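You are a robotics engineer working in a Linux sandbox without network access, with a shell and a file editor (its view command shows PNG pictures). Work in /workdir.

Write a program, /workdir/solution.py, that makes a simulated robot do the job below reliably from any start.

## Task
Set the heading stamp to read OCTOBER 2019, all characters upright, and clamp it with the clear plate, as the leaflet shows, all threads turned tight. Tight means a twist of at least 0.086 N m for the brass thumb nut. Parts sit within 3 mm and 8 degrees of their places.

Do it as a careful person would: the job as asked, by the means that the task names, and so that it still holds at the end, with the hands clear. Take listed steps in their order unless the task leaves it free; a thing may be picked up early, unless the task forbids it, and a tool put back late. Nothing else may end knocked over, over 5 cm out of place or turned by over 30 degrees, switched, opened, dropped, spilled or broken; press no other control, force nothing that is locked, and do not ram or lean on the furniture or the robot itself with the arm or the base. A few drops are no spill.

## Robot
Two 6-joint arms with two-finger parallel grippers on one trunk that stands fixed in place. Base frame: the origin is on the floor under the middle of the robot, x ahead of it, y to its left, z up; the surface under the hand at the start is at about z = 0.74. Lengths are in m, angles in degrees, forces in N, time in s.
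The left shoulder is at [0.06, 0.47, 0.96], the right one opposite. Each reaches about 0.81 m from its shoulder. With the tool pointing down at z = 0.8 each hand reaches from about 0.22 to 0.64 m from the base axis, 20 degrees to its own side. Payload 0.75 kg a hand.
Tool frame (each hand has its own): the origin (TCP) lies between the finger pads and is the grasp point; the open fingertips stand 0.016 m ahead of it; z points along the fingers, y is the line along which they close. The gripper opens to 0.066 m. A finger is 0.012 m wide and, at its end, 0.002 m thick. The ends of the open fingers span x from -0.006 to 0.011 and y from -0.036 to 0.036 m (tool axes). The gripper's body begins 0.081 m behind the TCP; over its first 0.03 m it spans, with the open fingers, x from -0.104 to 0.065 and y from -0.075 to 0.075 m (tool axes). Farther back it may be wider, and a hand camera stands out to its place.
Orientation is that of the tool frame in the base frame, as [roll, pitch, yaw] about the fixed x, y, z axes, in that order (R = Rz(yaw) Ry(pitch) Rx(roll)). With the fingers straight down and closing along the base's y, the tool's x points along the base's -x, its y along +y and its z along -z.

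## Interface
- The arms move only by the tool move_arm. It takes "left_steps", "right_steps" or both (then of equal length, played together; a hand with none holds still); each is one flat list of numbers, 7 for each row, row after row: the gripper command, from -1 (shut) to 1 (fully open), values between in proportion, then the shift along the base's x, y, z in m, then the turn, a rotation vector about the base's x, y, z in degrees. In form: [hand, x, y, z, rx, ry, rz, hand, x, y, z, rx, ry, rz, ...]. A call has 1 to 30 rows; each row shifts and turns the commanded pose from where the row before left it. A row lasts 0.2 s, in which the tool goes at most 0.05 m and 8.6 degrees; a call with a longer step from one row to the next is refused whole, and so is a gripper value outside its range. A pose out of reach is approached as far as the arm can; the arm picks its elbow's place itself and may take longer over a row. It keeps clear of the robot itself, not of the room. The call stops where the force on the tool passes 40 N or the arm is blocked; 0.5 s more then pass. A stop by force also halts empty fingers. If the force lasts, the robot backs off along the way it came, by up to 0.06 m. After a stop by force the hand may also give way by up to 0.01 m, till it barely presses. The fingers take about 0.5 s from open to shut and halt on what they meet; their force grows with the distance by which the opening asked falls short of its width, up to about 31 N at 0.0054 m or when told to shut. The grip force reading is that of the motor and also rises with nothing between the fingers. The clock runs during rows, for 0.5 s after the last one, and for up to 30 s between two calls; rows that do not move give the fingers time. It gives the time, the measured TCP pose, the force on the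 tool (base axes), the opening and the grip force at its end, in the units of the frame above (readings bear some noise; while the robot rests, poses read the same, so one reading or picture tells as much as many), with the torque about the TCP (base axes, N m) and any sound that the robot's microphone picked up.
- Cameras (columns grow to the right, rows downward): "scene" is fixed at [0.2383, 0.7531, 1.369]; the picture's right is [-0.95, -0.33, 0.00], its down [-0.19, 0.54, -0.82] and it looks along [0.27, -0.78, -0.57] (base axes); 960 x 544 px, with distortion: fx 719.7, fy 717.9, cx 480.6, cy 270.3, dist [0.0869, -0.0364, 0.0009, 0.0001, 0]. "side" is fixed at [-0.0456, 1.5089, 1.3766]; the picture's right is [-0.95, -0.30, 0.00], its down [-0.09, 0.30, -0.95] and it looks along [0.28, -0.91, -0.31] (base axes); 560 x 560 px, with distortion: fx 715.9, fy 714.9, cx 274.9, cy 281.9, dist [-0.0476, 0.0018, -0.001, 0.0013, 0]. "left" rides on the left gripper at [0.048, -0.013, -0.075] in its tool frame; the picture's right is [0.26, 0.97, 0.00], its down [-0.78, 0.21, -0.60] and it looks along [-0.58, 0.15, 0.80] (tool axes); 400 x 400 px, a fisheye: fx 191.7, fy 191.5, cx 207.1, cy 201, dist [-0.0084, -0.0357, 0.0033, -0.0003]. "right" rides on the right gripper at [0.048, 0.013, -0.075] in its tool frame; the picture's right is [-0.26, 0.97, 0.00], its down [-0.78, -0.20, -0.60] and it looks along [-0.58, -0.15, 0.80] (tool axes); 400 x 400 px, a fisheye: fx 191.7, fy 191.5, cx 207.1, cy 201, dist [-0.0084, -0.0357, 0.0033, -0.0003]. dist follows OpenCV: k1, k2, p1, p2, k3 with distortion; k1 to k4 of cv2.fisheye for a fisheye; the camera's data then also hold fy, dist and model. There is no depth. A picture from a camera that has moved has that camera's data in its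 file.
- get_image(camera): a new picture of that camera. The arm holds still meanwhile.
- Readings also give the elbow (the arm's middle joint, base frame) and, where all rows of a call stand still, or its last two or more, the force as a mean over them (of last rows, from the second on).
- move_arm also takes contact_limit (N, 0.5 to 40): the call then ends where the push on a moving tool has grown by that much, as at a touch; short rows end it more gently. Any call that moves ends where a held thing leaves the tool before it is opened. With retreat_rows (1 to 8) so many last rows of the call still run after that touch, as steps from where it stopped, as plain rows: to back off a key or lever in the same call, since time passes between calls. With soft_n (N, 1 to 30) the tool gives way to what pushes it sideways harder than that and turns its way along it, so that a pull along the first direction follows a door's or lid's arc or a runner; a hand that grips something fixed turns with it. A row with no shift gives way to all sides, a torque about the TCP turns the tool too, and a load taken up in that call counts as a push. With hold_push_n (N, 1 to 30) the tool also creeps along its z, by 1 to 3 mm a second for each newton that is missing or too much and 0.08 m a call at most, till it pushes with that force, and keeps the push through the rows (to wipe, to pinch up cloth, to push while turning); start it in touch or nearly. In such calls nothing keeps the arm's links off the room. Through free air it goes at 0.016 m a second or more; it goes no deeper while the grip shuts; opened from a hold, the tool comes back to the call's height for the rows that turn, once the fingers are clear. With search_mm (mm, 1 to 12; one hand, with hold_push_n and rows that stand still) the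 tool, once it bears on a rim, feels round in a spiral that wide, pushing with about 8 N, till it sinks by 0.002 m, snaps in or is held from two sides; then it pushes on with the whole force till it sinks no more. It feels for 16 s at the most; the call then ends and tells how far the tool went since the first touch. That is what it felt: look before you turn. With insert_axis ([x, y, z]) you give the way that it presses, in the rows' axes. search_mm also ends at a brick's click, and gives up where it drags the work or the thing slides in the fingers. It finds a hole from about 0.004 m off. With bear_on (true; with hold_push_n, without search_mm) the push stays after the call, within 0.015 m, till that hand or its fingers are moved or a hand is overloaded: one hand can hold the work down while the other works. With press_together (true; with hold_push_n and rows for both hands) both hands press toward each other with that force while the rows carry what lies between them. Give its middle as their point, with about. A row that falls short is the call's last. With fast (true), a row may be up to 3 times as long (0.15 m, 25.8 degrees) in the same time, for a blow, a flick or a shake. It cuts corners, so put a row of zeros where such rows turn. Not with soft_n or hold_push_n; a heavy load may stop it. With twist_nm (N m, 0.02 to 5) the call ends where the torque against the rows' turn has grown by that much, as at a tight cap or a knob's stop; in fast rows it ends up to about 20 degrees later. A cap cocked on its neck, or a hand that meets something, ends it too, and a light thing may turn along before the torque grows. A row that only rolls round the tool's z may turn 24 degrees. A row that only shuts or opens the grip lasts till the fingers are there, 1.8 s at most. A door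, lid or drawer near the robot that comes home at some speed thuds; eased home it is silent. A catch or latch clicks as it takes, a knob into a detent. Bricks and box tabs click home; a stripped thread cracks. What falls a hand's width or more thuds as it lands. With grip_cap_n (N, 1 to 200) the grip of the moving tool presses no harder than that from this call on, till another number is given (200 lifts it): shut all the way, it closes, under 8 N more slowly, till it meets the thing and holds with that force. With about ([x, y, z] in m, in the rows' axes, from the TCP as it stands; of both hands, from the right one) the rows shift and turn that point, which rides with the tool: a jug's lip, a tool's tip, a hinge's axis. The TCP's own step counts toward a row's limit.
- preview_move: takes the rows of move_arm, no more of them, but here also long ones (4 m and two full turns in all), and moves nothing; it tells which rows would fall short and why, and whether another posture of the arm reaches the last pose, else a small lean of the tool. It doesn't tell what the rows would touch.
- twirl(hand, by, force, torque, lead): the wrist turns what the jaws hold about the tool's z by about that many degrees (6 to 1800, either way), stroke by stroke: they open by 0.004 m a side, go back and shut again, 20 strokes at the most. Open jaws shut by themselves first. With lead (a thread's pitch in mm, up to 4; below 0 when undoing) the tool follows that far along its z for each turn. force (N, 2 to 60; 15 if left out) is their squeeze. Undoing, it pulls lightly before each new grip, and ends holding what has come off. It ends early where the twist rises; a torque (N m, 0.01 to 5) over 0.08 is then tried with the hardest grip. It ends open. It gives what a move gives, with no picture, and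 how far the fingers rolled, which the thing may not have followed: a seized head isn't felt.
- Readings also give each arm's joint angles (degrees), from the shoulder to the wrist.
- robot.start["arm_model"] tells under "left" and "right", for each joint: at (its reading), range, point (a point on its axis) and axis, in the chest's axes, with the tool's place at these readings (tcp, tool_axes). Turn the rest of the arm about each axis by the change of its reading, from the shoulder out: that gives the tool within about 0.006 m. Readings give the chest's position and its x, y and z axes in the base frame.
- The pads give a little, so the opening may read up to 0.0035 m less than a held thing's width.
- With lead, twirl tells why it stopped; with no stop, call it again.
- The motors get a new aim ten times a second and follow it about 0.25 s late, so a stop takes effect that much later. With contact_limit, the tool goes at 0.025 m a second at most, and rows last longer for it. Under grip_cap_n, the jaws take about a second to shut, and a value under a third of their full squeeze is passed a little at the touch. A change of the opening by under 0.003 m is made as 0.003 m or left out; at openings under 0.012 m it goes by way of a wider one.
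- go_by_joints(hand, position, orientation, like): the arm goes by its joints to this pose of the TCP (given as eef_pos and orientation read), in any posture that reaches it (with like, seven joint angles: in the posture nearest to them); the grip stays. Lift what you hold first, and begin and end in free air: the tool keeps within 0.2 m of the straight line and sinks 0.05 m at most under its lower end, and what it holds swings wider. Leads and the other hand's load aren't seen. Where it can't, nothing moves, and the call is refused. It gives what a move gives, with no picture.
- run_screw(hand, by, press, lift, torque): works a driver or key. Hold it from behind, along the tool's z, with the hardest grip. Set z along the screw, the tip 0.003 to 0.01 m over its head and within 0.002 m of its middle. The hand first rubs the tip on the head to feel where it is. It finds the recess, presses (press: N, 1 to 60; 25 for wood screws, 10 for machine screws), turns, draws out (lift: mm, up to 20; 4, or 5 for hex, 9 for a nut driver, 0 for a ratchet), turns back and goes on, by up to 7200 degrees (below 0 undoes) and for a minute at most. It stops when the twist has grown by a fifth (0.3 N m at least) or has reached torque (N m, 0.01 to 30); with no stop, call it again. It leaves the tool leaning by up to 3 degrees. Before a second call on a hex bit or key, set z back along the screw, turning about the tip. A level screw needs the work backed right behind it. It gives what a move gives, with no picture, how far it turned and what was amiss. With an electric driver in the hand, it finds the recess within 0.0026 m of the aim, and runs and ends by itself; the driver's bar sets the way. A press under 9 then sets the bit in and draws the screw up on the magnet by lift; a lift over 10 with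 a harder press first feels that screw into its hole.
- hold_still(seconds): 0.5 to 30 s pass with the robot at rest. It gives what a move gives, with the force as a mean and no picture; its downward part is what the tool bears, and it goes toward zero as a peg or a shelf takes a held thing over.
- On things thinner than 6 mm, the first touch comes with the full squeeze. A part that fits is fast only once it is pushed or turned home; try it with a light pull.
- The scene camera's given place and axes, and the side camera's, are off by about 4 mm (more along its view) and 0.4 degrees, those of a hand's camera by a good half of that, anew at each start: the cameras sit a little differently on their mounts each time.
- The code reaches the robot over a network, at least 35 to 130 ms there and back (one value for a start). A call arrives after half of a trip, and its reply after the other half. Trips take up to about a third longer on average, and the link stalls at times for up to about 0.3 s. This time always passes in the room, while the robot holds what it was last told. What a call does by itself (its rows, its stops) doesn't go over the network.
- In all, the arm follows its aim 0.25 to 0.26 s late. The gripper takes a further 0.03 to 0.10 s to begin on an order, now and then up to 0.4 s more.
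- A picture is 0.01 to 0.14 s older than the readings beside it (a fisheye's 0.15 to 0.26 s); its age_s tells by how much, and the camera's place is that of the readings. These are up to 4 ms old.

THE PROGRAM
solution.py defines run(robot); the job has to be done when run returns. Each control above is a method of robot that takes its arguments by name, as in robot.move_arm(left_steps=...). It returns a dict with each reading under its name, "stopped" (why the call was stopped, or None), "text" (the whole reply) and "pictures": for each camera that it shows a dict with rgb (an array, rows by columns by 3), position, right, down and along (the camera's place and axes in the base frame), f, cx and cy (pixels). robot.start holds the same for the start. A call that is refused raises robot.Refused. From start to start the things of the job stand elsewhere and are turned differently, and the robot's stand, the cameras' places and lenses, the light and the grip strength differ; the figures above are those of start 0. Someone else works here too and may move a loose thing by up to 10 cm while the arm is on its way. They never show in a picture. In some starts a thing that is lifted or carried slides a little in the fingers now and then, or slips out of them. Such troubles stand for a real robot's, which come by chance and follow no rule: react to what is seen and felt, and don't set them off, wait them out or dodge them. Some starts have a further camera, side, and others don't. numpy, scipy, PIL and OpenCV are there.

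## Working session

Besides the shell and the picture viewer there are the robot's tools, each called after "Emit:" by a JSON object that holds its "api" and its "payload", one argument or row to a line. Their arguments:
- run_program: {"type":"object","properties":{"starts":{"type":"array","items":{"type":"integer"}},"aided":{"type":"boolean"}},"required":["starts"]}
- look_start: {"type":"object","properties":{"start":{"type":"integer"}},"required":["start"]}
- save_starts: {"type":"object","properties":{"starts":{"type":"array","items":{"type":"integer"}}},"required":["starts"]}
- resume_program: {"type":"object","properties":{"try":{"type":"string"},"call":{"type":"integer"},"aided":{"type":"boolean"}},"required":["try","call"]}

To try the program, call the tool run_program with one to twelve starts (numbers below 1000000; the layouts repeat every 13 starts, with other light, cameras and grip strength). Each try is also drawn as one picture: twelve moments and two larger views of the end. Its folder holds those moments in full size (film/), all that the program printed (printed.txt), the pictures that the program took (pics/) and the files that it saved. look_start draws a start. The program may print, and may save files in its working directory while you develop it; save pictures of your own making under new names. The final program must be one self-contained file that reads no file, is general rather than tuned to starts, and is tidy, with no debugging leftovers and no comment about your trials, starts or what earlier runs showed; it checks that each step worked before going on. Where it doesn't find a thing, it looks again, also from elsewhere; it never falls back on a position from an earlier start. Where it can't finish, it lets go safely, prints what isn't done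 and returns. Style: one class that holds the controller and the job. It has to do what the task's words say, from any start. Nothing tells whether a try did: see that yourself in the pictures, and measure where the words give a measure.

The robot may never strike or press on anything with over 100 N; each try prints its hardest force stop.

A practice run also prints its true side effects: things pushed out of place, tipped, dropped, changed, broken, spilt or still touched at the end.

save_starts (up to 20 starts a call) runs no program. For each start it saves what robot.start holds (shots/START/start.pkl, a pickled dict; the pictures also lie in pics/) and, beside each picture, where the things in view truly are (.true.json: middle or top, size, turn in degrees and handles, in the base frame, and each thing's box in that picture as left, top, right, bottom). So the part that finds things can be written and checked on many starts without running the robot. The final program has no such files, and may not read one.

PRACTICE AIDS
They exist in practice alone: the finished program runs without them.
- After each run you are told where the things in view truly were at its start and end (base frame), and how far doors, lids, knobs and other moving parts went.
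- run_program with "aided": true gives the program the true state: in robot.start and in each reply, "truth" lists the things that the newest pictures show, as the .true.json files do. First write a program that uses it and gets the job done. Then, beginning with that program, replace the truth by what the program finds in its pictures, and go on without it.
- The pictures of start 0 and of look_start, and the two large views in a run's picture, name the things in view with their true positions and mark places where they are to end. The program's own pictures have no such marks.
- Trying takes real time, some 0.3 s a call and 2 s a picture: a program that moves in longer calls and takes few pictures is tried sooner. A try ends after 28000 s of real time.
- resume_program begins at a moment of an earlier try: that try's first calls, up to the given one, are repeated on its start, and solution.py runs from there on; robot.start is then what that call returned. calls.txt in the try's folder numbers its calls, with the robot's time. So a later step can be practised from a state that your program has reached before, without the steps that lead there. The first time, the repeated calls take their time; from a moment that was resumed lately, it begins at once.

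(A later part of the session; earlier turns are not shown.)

View /workdir/view/lay0.png

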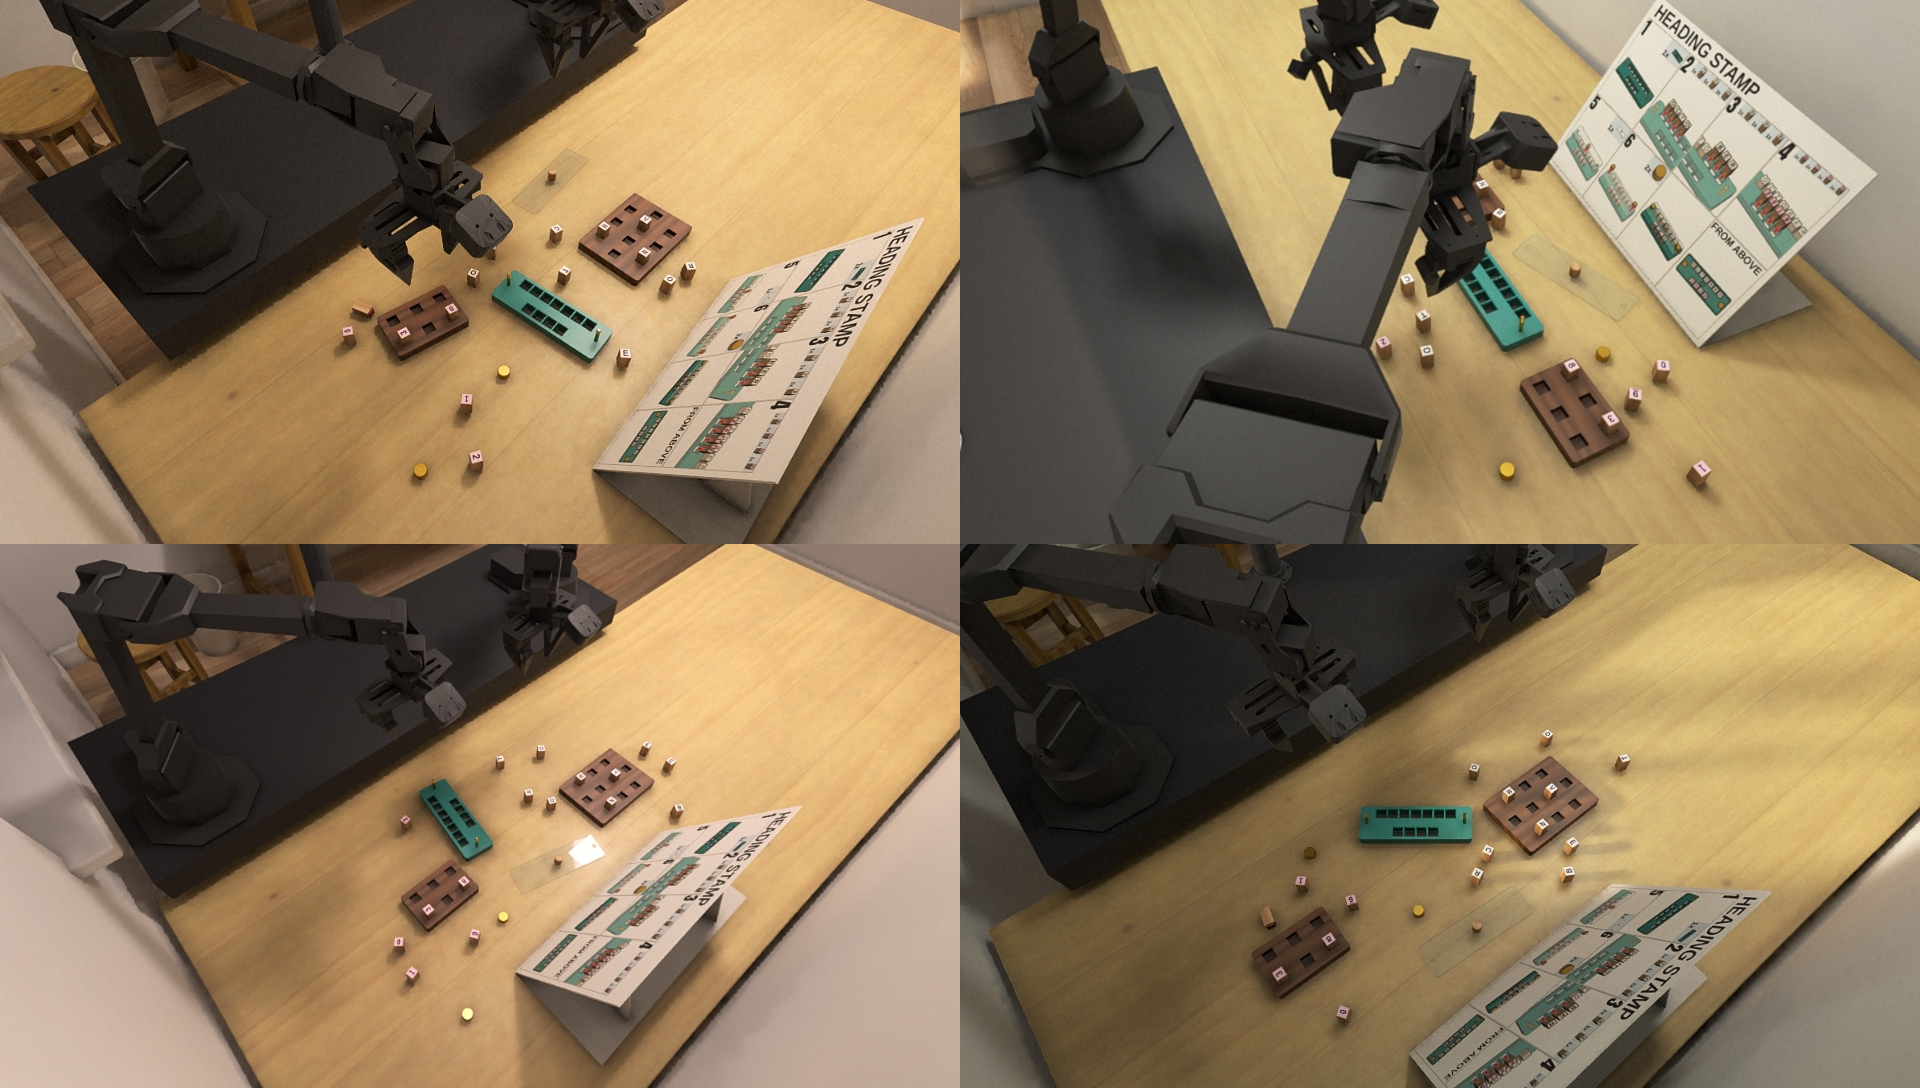

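View /workdir/view/lay1.png

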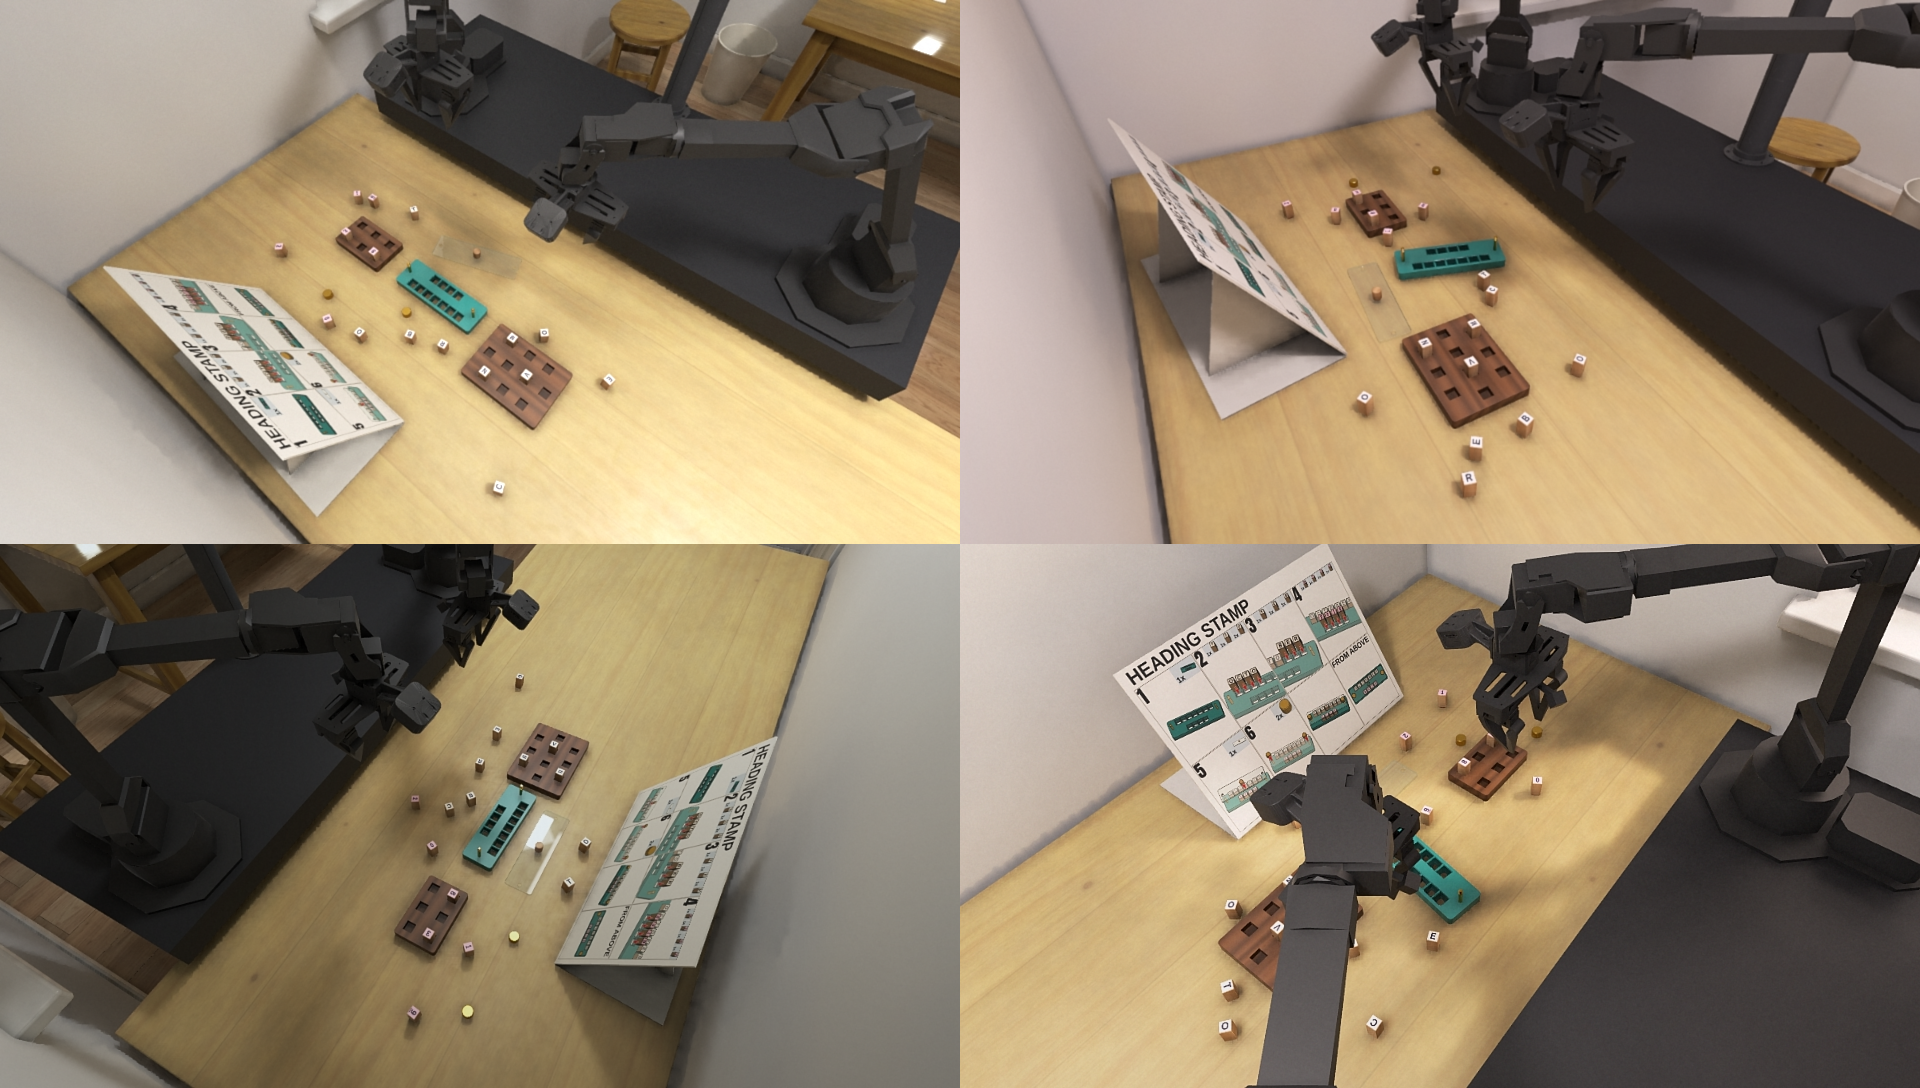

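View /workdir/view/lay2.png

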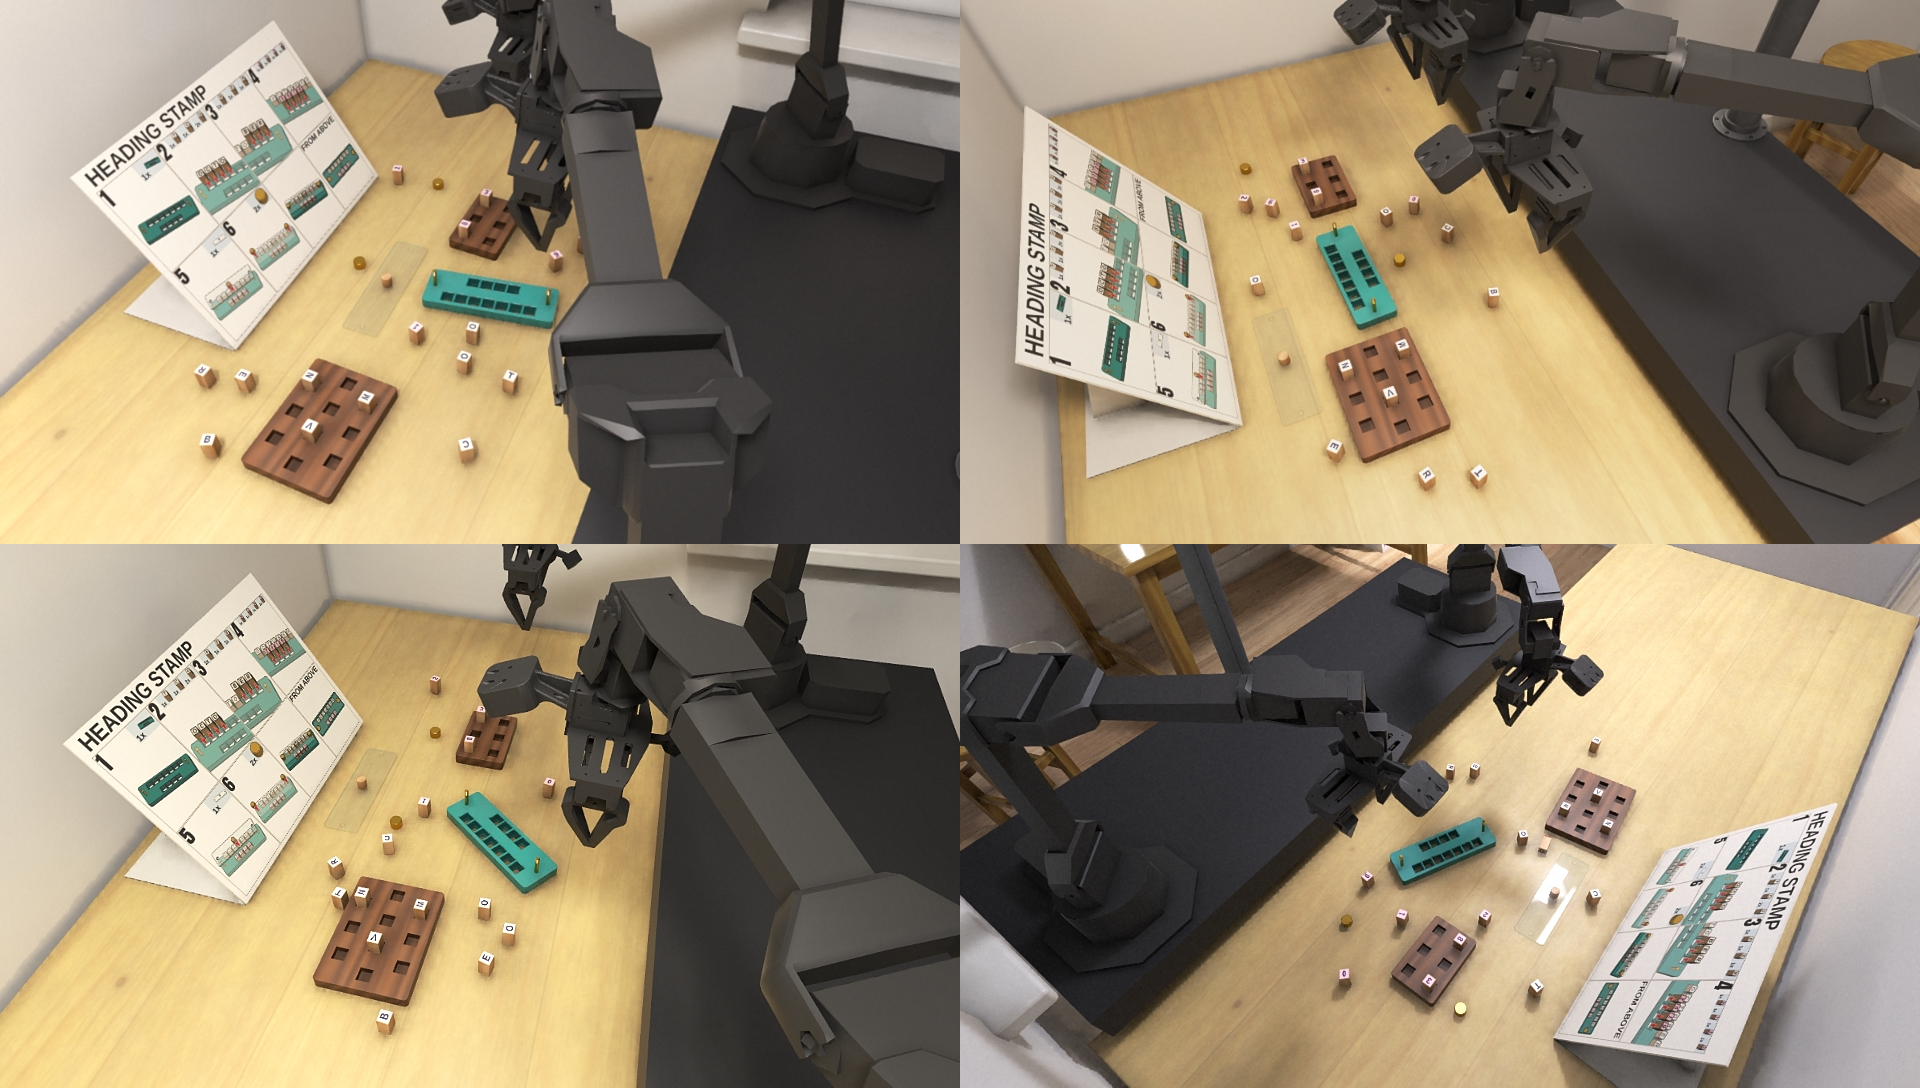

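```bash
cd /workdir; cat > solution.py <<'E'
import numpy as np, pickle
from scipy.spatial.transform import Rotation as Rot
def RR(o): return Rot.from_euler('xyz',o,degrees=True).as_matrix()
def down(yaw,pitch=0):
    return Rot.from_euler('z',yaw,degrees=True).as_matrix()@Rot.from_euler('y',-pitch,degrees=True).as_matrix()@np.diag([-1.,1,-1])
def run(robot):
    st=robot.start
    last=[st]
    def go(h,p,R,g=1,step=.04):
        r=last[0]
        p0=np.array(r[h+'_eef_pos']);R0=RR(r[h+'_orientation'])
        d=np.array(p)-p0; w=Rot.from_matrix(R@R0.T).as_rotvec(degrees=True)
        n=int(max(1,np.ceil(np.linalg.norm(d)/step),np.ceil(np.linalg.norm(w)/8)))
        rows=[g,*(d/n),*(w/n)]*n
        r=robot.move_arm(**{h+'_steps':[float(x) for x in rows]})
        last[0]=r
        print(h,'aim',np.round(p,4),'got',r[h+'_eef_pos'],'err',np.round(np.array(r[h+'_eef_pos'])-p,4),np.round(Rot.from_matrix(RR(r[h+'_orientation'])@R.T).as_rotvec(degrees=True),1),r[h+'_wrist_force'],r['time_s'],r['stopped'],list(r['pictures']))
        return r
    r=go('left',[.35,.3,1.0],down(0))
    print(r['text']); print(r.keys())
    for y in (-.2,-.08,.04):
        go('right',[.66,y,.93],down(0,35))
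        r=robot.get_image(camera='right')
    print(r['text']); print(r.keys())
    go('right',[.66,-.08,.88],down(0,35)); robot.get_image(camera='right')
    go('right',[.68,-.2,.87],down(0,35)); robot.get_image(camera='right')
    go('right',[.5,-.15,.95],down(0))
    for z in (.9,.85,.82):
        go('right',[.324,-.175,z],down(-26)); robot.get_image(camera='right')
    go('right',[.324,-.175,.82],down(-26),g=-1); robot.get_image(camera='right')
    go('right',[.324,-.175,.82],down(-26),g=-.3); robot.get_image(camera='right')
    for k in range(3):
        r=robot.move_arm(right_steps=[-.3,0,0,0,0,0,0]); last[0]=r; print(r['right_eef_pos'],r['right_gripper_width'])
    for d in (.001,.001,.001,.001,.001,-.001,-.001,-.001,-.001,-.001):
        r=robot.move_arm(right_steps=[-.3,d,0,0,0,0,0]); last[0]=r; print(d,r['right_eef_pos'],r['right_orientation'],r['right_wrist_force'],r['time_s'])
    for z in (.85,.81):
        go('right',[.519,-.029,z],down(0),g=1); robot.get_image(camera='right')
    go('right',[.5,-.173,.81],down(0),g=1); robot.get_image(camera='right')
    go('right',[.5,-.173,.78],down(0),g=1); robot.get_image(camera='right')
    go('right',[.5,-.173,.82],down(0),g=1)
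    go('right',[.607,-.063,.82],down(0),g=1); robot.get_image(camera='right')
    robot.get_image(camera='scene')
E
```

```text
(no output)
```

Emit:
{"api": "run_program", "payload": {
  "starts": [0],
  "aided": true
}}

```text
start 0: the program ran to its end; ended at 35 s after 47 calls; force stops 0; side effects: none; picture: runs/002_start0/film.png
truly, at the start (base frame, m): stamp frame middle [0.324, -0.175, 0.765], turned -116.0 degrees; letter o peg middle [0.549, 0.023, 0.756], turned -18.0 degrees; letter c peg middle [0.443, 0.036, 0.756], turned 69.0 degrees; letter t peg middle [0.538, 0.298, 0.756], turned -125.0 degrees; letter o peg middle [0.417, 0.164, 0.756], turned -120.0 degrees; letter b peg middle [0.38, 0.113, 0.756], turned -128.0 degrees; letter e peg middle [0.665, 0.231, 0.756], turned 143.0 degrees; letter r peg middle [0.681, 0.324, 0.756], turned -52.0 degrees; figure two peg middle [0.519, -0.029, 0.756], turned -91.0 degrees; figure zero peg middle [0.453, -0.058, 0.756], turned 158.0 degrees; figure one peg middle [0.372, -0.342, 0.756], turned 42.0 degrees; figure nine peg middle [0.61, -0.235, 0.756], turned 119.0 degrees; clear clamp plate middle [0.607, -0.063, 0.753], turned 92.0 degrees; brass thumb nut middle [0.5, -0.173, 0.747], turned -3.0 degrees; brass thumb nut middle [0.691, -0.216, 0.747], turned 139.0 degrees; letter m peg middle [0.528, 0.103, 0.764], turned -90.0 degrees
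truly, at the end (base frame, m): stamp frame middle [0.324, -0.175, 0.765], turned -116.0 degrees; letter o peg middle [0.549, 0.023, 0.756], turned -18.0 degrees; letter c peg middle [0.443, 0.036, 0.756], turned 69.0 degrees; letter t peg middle [0.538, 0.298, 0.756], turned -125.0 degrees; letter o peg middle [0.417, 0.164, 0.756], turned -120.0 degrees; letter b peg middle [0.38, 0.113, 0.756], turned -128.0 degrees; letter e peg middle [0.665, 0.231, 0.756], turned 143.0 degrees; letter r peg middle [0.681, 0.324, 0.756], turned -52.0 degrees; figure two peg middle [0.519, -0.029, 0.756], turned -91.0 degrees; figure zero peg middle [0.453, -0.058, 0.756], turned 158.0 degrees; figure one peg middle [0.372, -0.342, 0.756], turned 42.0 degrees; figure nine peg middle [0.61, -0.235, 0.756], turned 119.0 degrees; clear clamp plate middle [0.607, -0.063, 0.753], turned 92.0 degrees; brass thumb nut middle [0.5, -0.173, 0.747], turned -3.0 degrees; brass thumb nut middle [0.691, -0.216, 0.747], turned 139.0 degrees; figure eight peg middle [0.551, -0.243, 0.764], turned -90.0 degrees
[0.5038, -0.1471, 0.9547] err [0.0038 0.0029 0.0047] [-0.6 -0.8 -0.2] [0.5, 1.0, -6.6] 10.5 None []
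right aim [ 0.324 -0.175  0.9  ] got [0.3232, -0.1751, 0.9148] err [-0.0008 -0.0001  0.0148] [-0.5 -1.4 -0.1] [8.3, 9.9, -1.8] 12.1 None []
right aim [ 0.324 -0.175  0.85 ] got [0.3218, -0.1747, 0.8611] err [-0.0022  0.0003  0.0111] [ 0.9 -1.3  0.2] [0.7, 0.9, 5.0] 13.2 None []
right aim [ 0.324 -0.175  0.82 ] got [0.3239, -0.1745, 0.8185] err [-0.0001  0.0005 -0.0015] [ 0.1  0.2 -0.3] [-2.9, -2.9, 2.3] 14.4 None []
right aim [ 0.324 -0.175  0.82 ] got [0.3235, -0.1762, 0.8176] err [-0.0005 -0.0012 -0.0024] [-0.3  0.5 -0.1] [-2.8, -3.2, 1.0] 15.8 None []
right aim [ 0.324 -0.175  0.82 ] got [0.3242, -0.1758, 0.8176] err [ 0.0002 -0.0008 -0.0024] [-0.2  0.2 -0.1] [4.1, 3.4, -0.2] 17.1 None []
[0.3242, -0.1758, 0.8176] 0.023
[0.3242, -0.1758, 0.8176] 0.023
[0.3241, -0.1759, 0.8176] 0.023
0.001 [0.3242, -0.1759, 0.8176] [-179.8, -0.1, 153.9] [-0.6, -1.6, 0.4] 20.4
0.001 [0.3244, -0.176, 0.8177] [-179.8, 0.0, 153.9] [-2.7, -1.9, -0.4] 21.2
0.001 [0.3255, -0.1769, 0.8179] [-179.8, 0.0, 153.8] [-5.5, -5.5, 0.2] 22.0
0.001 [0.3256, -0.1768, 0.818] [-179.8, 0.0, 153.8] [-5.1, -4.6, -0.6] 22.8
0.001 [0.3265, -0.1772, 0.8179] [-179.8, 0.0, 153.8] [-6.7, -5.4, -0.8] 23.6
-0.001 [0.3272, -0.1765, 0.8184] [-179.9, 0.0, 153.8] [-5.9, -6.2, 0.1] 24.4
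-0.001 [0.3273, -0.1765, 0.8184] [-179.9, 0.0, 153.8] [-0.7, -0.8, 0.4] 25.2
-0.001 [0.3273, -0.1765, 0.8184] [-179.9, 0.0, 153.8] [1.6, 2.4, 0.8] 26.0
-0.001 [0.3269, -0.1762, 0.8184] [-179.9, 0.0, 153.8] [4.0, 2.6, 0.7] 26.8
-0.001 [0.3268, -0.1762, 0.8183] [-179.9, 0.0, 153.8] [3.8, 3.1, 0.3] 27.6
right aim [ 0.519 -0.029  0.85 ] got [0.4848, -0.051, 0.8388] err [-0.0342 -0.022  -0.0112] [-0.2  0.7 -4. ] [-12.9, -13.1, 0.4] 29.5 None []
right aim [ 0.519 -0.029  0.81 ] got [0.4873, -0.0498, 0.8394] err [-0.0317 -0.0208  0.0294] [ 0.   0.4 -3.5] [-6.2, -5.0, 2.2] 30.4 None []
right aim [ 0.5   -0.173  0.81 ] got [0.4996, -0.1768, 0.7988] err [-0.0004 -0.0038 -0.0112] [-0.2  1.2 -0.5] [16.1, 10.0, -6.3] 32.1 None []
right aim [ 0.5   -0.173  0.78 ] got [0.5023, -0.1717, 0.7918] err [0.0023 0.0013 0.0118] [ 0.7 -1.1  0.3] [5.2, 4.3, 2.0] 33.1 None []
right aim [ 0.5   -0.173  0.82 ] got [0.4957, -0.1761, 0.8032] err [-0.0043 -0.0031 -0.0168] [-1.1  1.5  0.3] [0.8, 0.1, -8.3] 34.0 None []
right aim [ 0.607 -0.063  0.82 ] got [0.5513, -0.121, 0.8246] err [-0.0557 -0.058   0.0046] [ 0.2 -0.3  0.2] [-11.2, -8.3, 1.4] 35.1 None []
```

```bash
cd /workdir; ls runs/*/ runs/*/pics; cat runs/002_start0/printed.txt | head -70; cat runs/002_start0/calls.txt | head -60
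```

```text
runs/002_start0/:
calls.txt
film
film.png
pics
printed.txt
solution.py

runs/002_start0/pics:
000_left.json
000_left.png
000_right.json
000_right.png
000_scene.json
000_scene.png
000_side.json
000_side.png
003_right.json
003_right.png
006_right.json
006_right.png
008_right.json
008_right.png
010_right.json
010_right.png
012_right.json
012_right.png
016_right.json
016_right.png
018_right.json
018_right.png
020_right.json
020_right.png
023_right.json
023_right.png
025_right.json
025_right.png
042_right.json
042_right.png
044_right.json
044_right.png
047_right.json
047_right.png
049_right.json
049_right.png
052_right.json
052_right.png
053_scene.json
053_scene.png
left aim [0.35 0.3  1.  ] got [0.3506, 0.2984, 1.0004] err [ 0.0006 -0.0016  0.0004] [0.3 0.5 0.3] [10.0, -7.8, 2.2] 1.6 None []
time_s: 1.6
left_eef_pos: [0.3506, 0.2984, 1.0004]
left_orientation: [179.7, -0.5, -179.7]
left_wrist_force: [10.0, -7.8, 2.2]
left_wrist_torque: [0.25, 0.2, 0.02]
left_gripper_width: 0.0659
left_grip_force: 0.0
left_joint angles: [30.5, -2.5, 0.0, 104.5, 0.0, 78.7, 30.8]
left_elbow: [0.1002, 0.447, 1.2618]
right_eef_pos: [0.3221, -0.1438, 1.0181]
right_orientation: [-179.3, -0.6, -179.8]
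right_wrist_force: [-1.5, -1.3, -0.7]
right_wrist_torque: [0.02, 0.05, -0.02]
right_gripper_width: 0.0659
right_grip_force: 0.0
right_joint angles: [51.2, 12.4, 0.0, 81.9, 0.1, 86.7, 50.9]
right_elbow: [0.1369, -0.374, 1.24]
left joints allow a turn about the tool's z of: [200.0, -140.0]
chest position: [-0.0001, -0.0, 0.9601]
chest axes: [[1.0, 0.0, 0.0], [0.0, 1.0, 0.0], [0.0, 0.0, 1.0]]
dict_keys(['stopped', 'text', 'time_s', 'left_eef_pos', 'left_orientation', 'left_wrist_force', 'left_wrist_torque', 'left_gripper_width', 'left_grip_force', 'left_joint angles', 'left_elbow', 'right_eef_pos', 'right_orientation', 'right_wrist_force', 'right_wrist_torque', 'right_gripper_width', 'right_grip_force', 'right_joint angles', 'right_elbow', "left joints allow a turn about the tool's z of", 'chest position', 'chest axes', 'truth', 'pictures'])
right aim [ 0.66 -0.2   0.93] got [0.6554, -0.2014, 0.9241] err [-0.0046 -0.0014 -0.0059] [ 0.   1.1 -0.1] [-17.2, -9.5, -0.7] 4.0 None []
right aim [ 0.66 -0.08  0.93] got [0.66, -0.1304, 0.9287] err [ 0.     -0.0504 -0.0013] [ 0.1 -0.1  0.9] [-5.8, -4.4, 1.8] 5.3 None []
right aim [0.66 0.04 0.93] got [0.6601, -0.1306, 0.9283] err [ 1.000e-04 -1.706e-01 -1.700e-03] [ 0.1 -0.1  0.8] [-6.1, -4.7, 1.2] 6.2 None []
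taken
dict_keys(['stopped', 'text', 'taken', 'truth', 'pictures'])
right aim [ 0.66 -0.08  0.88] got [0.6603, -0.1308, 0.9259] err [ 0.0003 -0.0508  0.0459] [-0.  -0.   0.6] [-4.4, -4.2, 3.2] 7.1 None []
right aim [ 0.68 -0.2   0.87] got [0.6751, -0.2012, 0.8523] err [-0.0049 -0.0012 -0.0177] [-0.6  1.5 -0.5] [26.3, 15.0, -4.5] 8.6 None []
right aim [ 0.5  -0.15  0.95] got [0.5038, -0.1471, 0.9547] err [0.0038 0.0029 0.0047] [-0.6 -0.8 -0.2] [0.5, 1.0, -6.6] 10.5 None []
right aim [ 0.324 -0.175  0.9  ] got [0.3232, -0.1751, 0.9148] err [-0.0008 -0.0001  0.0148] [-0.5 -1.4 -0.1] [8.3, 9.9, -1.8] 12.1 None []
right aim [ 0.324 -0.175  0.85 ] got [0.3218, -0.1747, 0.8611] err [-0.0022  0.0003  0.0111] [ 0.9 -1.3  0.2] [0.7, 0.9, 5.0] 13.2 None []
right aim [ 0.324 -0.175  0.82 ] got [0.3239, -0.1745, 0.8185] err [-0.0001  0.0005 -0.0015] [ 0.1  0.2 -0.3] [-2.9, -2.9, 2.3] 14.4 None []
right aim [ 0.324 -0.175  0.82 ] got [0.3235, -0.1762, 0.8176] err [-0.0005 -0.0012 -0.0024] [-0.3  0.5 -0.1] [-2.8, -3.2, 1.0] 15.8 None []
right aim [ 0.324 -0.175  0.82 ] got [0.3242, -0.1758, 0.8176] err [ 0.0002 -0.0008 -0.0024] [-0.2  0.2 -0.1] [4.1, 3.4, -0.2] 17.1 None []
[0.3242, -0.1758, 0.8176] 0.023
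[0.3242, -0.1758, 0.8176] 0.023
[0.3241, -0.1759, 0.8176] 0.023
0.001 [0.3242, -0.1759, 0.8176] [-179.8, -0.1, 153.9] [-0.6, -1.6, 0.4] 20.4
0.001 [0.3244, -0.176, 0.8177] [-179.8, 0.0, 153.9] [-2.7, -1.9, -0.4] 21.2
0.001 [0.3255, -0.1769, 0.8179] [-179.8, 0.0, 153.8] [-5.5, -5.5, 0.2] 22.0
0.001 [0.3256, -0.1768, 0.818] [-179.8, 0.0, 153.8] [-5.1, -4.6, -0.6] 22.8
0.001 [0.3265, -0.1772, 0.8179] [-179.8, 0.0, 153.8] [-6.7, -5.4, -0.8] 23.6
-0.001 [0.3272, -0.1765, 0.8184] [-179.9, 0.0, 153.8] [-5.9, -6.2, 0.1] 24.4
-0.001 [0.3273, -0.1765, 0.8184] [-179.9, 0.0, 153.8] [-0.7, -0.8, 0.4] 25.2
-0.001 [0.3273, -0.1765, 0.8184] [-179.9, 0.0, 153.8] [1.6, 2.4, 0.8] 26.0
-0.001 [0.3269, -0.1762, 0.8184] [-179.9, 0.0, 153.8] [4.0, 2.6, 0.7] 26.8
-0.001 [0.3268, -0.1762, 0.8183] [-179.9, 0.0, 153.8] [3.8, 3.1, 0.3] 27.6
right aim [ 0.519 -0.029  0.85 ] got [0.4848, -0.051, 0.8388] err [-0.0342 -0.022  -0.0112] [-0.2  0.7 -4. ] [-12.9, -13.1, 0.4] 29.5 None []
right aim [ 0.519 -0.029  0.81 ] got [0.4873, -0.0498, 0.8394] err [-0.0317 -0.0208  0.0294] [ 0.   0.4 -3.5] [-6.2, -5.0, 2.2] 30.4 None []
right aim [ 0.5   -0.173  0.81 ] got [0.4996, -0.1768, 0.7988] err [-0.0004 -0.0038 -0.0112] [-0.2  1.2 -0.5] [16.1, 10.0, -6.3] 32.1 None []
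right aim [ 0.5   -0.173  0.78 ] got [0.5023, -0.1717, 0.7918] err [0.0023 0.0013 0.0118] [ 0.7 -1.1  0.3] [5.2, 4.3, 2.0] 33.1 None []
right aim [ 0.5   -0.173  0.82 ] got [0.4957, -0.1761, 0.8032] err [-0.0043 -0.0031 -0.0168] [-1.1  1.5  0.3] [0.8, 0.1, -8.3] 34.0 None []
right aim [ 0.607 -0.063  0.82 ] got [0.5513, -0.121, 0.8246] err [-0.0557 -0.058   0.0046] [ 0.2 -0.3  0.2] [-11.2, -8.3, 1.4] 35.1 None []
1 1.6 s move_arm
2 4.0 s move_arm
3 4.1 s get_image
4 5.3 s move_arm
5 5.4 s get_image
6 6.2 s move_arm
7 6.3 s get_image
8 7.1 s move_arm
9 7.2 s get_image
10 8.6 s move_arm
11 8.7 s get_image
12 10.5 s move_arm
13 12.1 s move_arm
14 12.2 s get_image
15 13.2 s move_arm
16 13.3 s get_image
17 14.4 s move_arm
18 14.4 s get_image
19 15.8 s move_arm
20 15.8 s get_image
21 17.1 s move_arm
22 17.2 s get_image
23 18.1 s move_arm
24 18.9 s move_arm
25 19.6 s move_arm
26 20.4 s move_arm
27 21.2 s move_arm
28 22.0 s move_arm
29 22.8 s move_arm
30 23.6 s move_arm
31 24.4 s move_arm
32 25.2 s move_arm
33 26.0 s move_arm
34 26.8 s move_arm
35 27.6 s move_arm
36 29.5 s move_arm
37 29.6 s get_image
38 30.4 s move_arm
39 30.5 s get_image
40 32.1 s move_arm
41 32.2 s get_image
42 33.1 s move_arm
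43 33.2 s get_image
44 34.0 s move_arm
45 35.1 s move_arm
46 35.2 s get_image
47 35.3 s get_image
```

View /workdir/runs/002_start0/film.png

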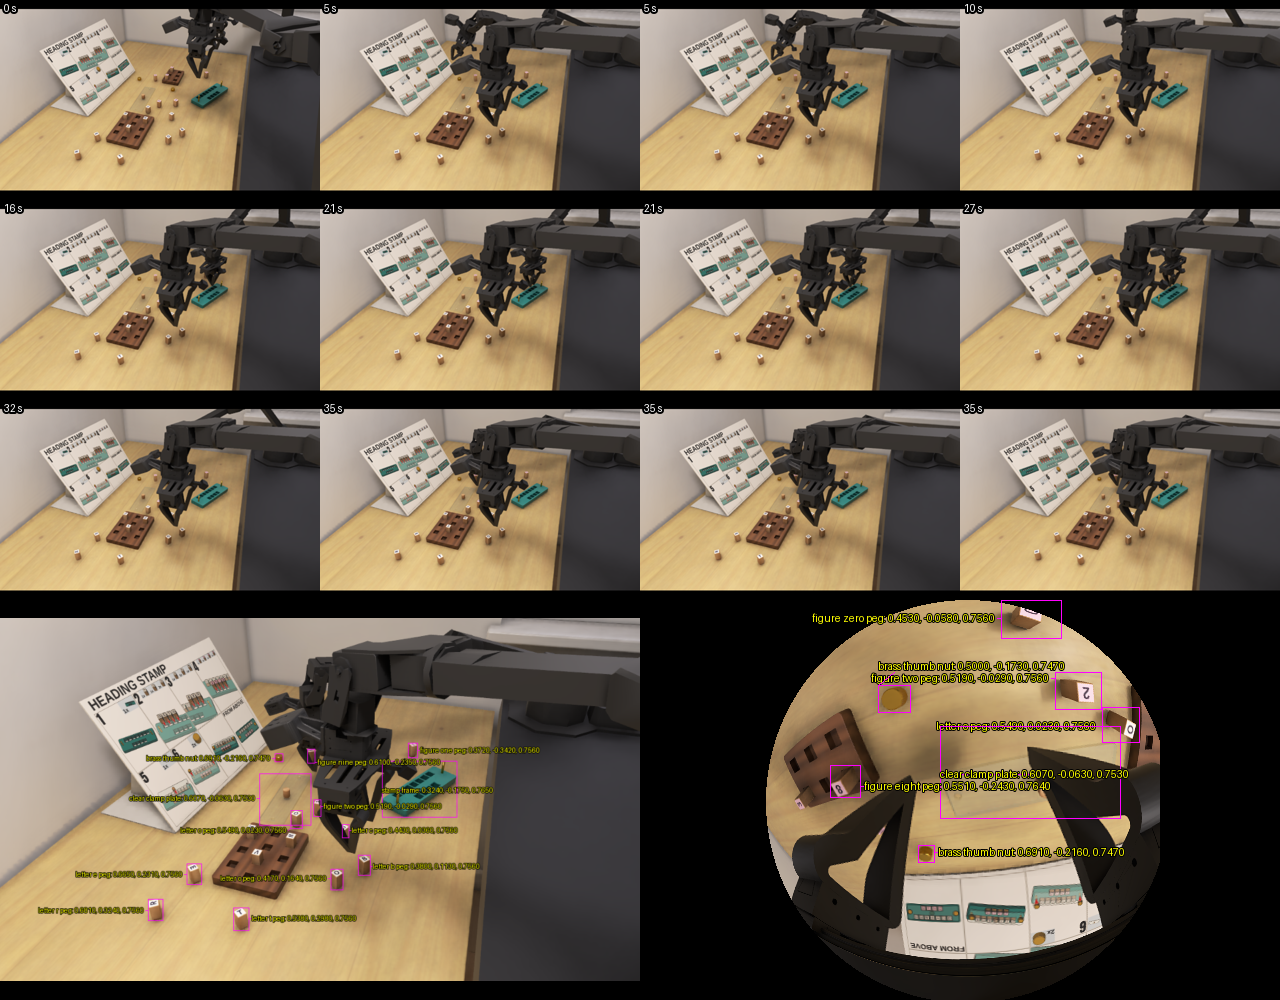

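```bash
cd /workdir; cat > cam.py <<'E'
import numpy as np, cv2, json
def load(path):
    d=json.load(open(path.replace('.png','.json')))
    d={k:(np.array(v) if isinstance(v,list) else v) for k,v in d.items()}
    d['rgb']=cv2.imread(path)[:,:,::-1].copy()
    return d
def project(c,P):
    P=np.asarray(P,float)
    Rm=np.array([c['right'],c['down'],c['along']])
    q=(P-c['position'])@Rm.T
    k=c['dist']
    if c['model']=='fisheye':
        r=np.hypot(q[...,0],q[...,1])+1e-12
        th=np.arctan2(r,q[...,2])
        td=th*(1+k[0]*th**2+k[1]*th**4+k[2]*th**6+k[3]*th**8)
        x=q[...,0]/r*td;y=q[...,1]/r*td
    else:
        x=q[...,0]/q[...,2];y=q[...,1]/q[...,2];r2=x*x+y*y
        s=1+k[0]*r2+k[1]*r2**2+k[4]*r2**3
        x,y=x*s+2*k[2]*x*y+k[3]*(r2+2*x*x),y*s+k[2]*(r2+2*y*y)+2*k[3]*x*y
    return np.stack([c['f']*x+c['cx'],c['fy']*y+c['cy']],-1)
def warp(c,o,u,v,w,h):
    g=np.asarray(o)+np.arange(w)[None,:,None]*np.asarray(u)+np.arange(h)[:,None,None]*np.asarray(v)
    m=project(c,g).astype(np.float32)
    return cv2.remap(c['rgb'],m[...,0],m[...,1],cv2.INTER_CUBIC)
def save(p,im): cv2.imwrite(p,im[:,:,::-1] if im.ndim==3 else im)
E
python3 -c "
from cam import *
ims=[cv2.resize(load(f'runs/002_start0/pics/{n:03d}_right.png')['rgb'][::-1,::-1],None,fx=2,fy=2,interpolation=cv2.INTER_CUBIC) for n in (3,12)]
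save('view/a.png',np.hstack(ims))
ims=[cv2.resize(load(f'runs/002_start0/pics/{n:03d}_right.png')['rgb'],None,fx=1.6,fy=1.6,interpolation=cv2.INTER_CUBIC) for n in (18,20,23,25,44,49)]
save('view/b.png',np.vstack([np.hstack(ims[:3]),np.hstack(ims[3:])]))
"
```

```text
(no output)
```

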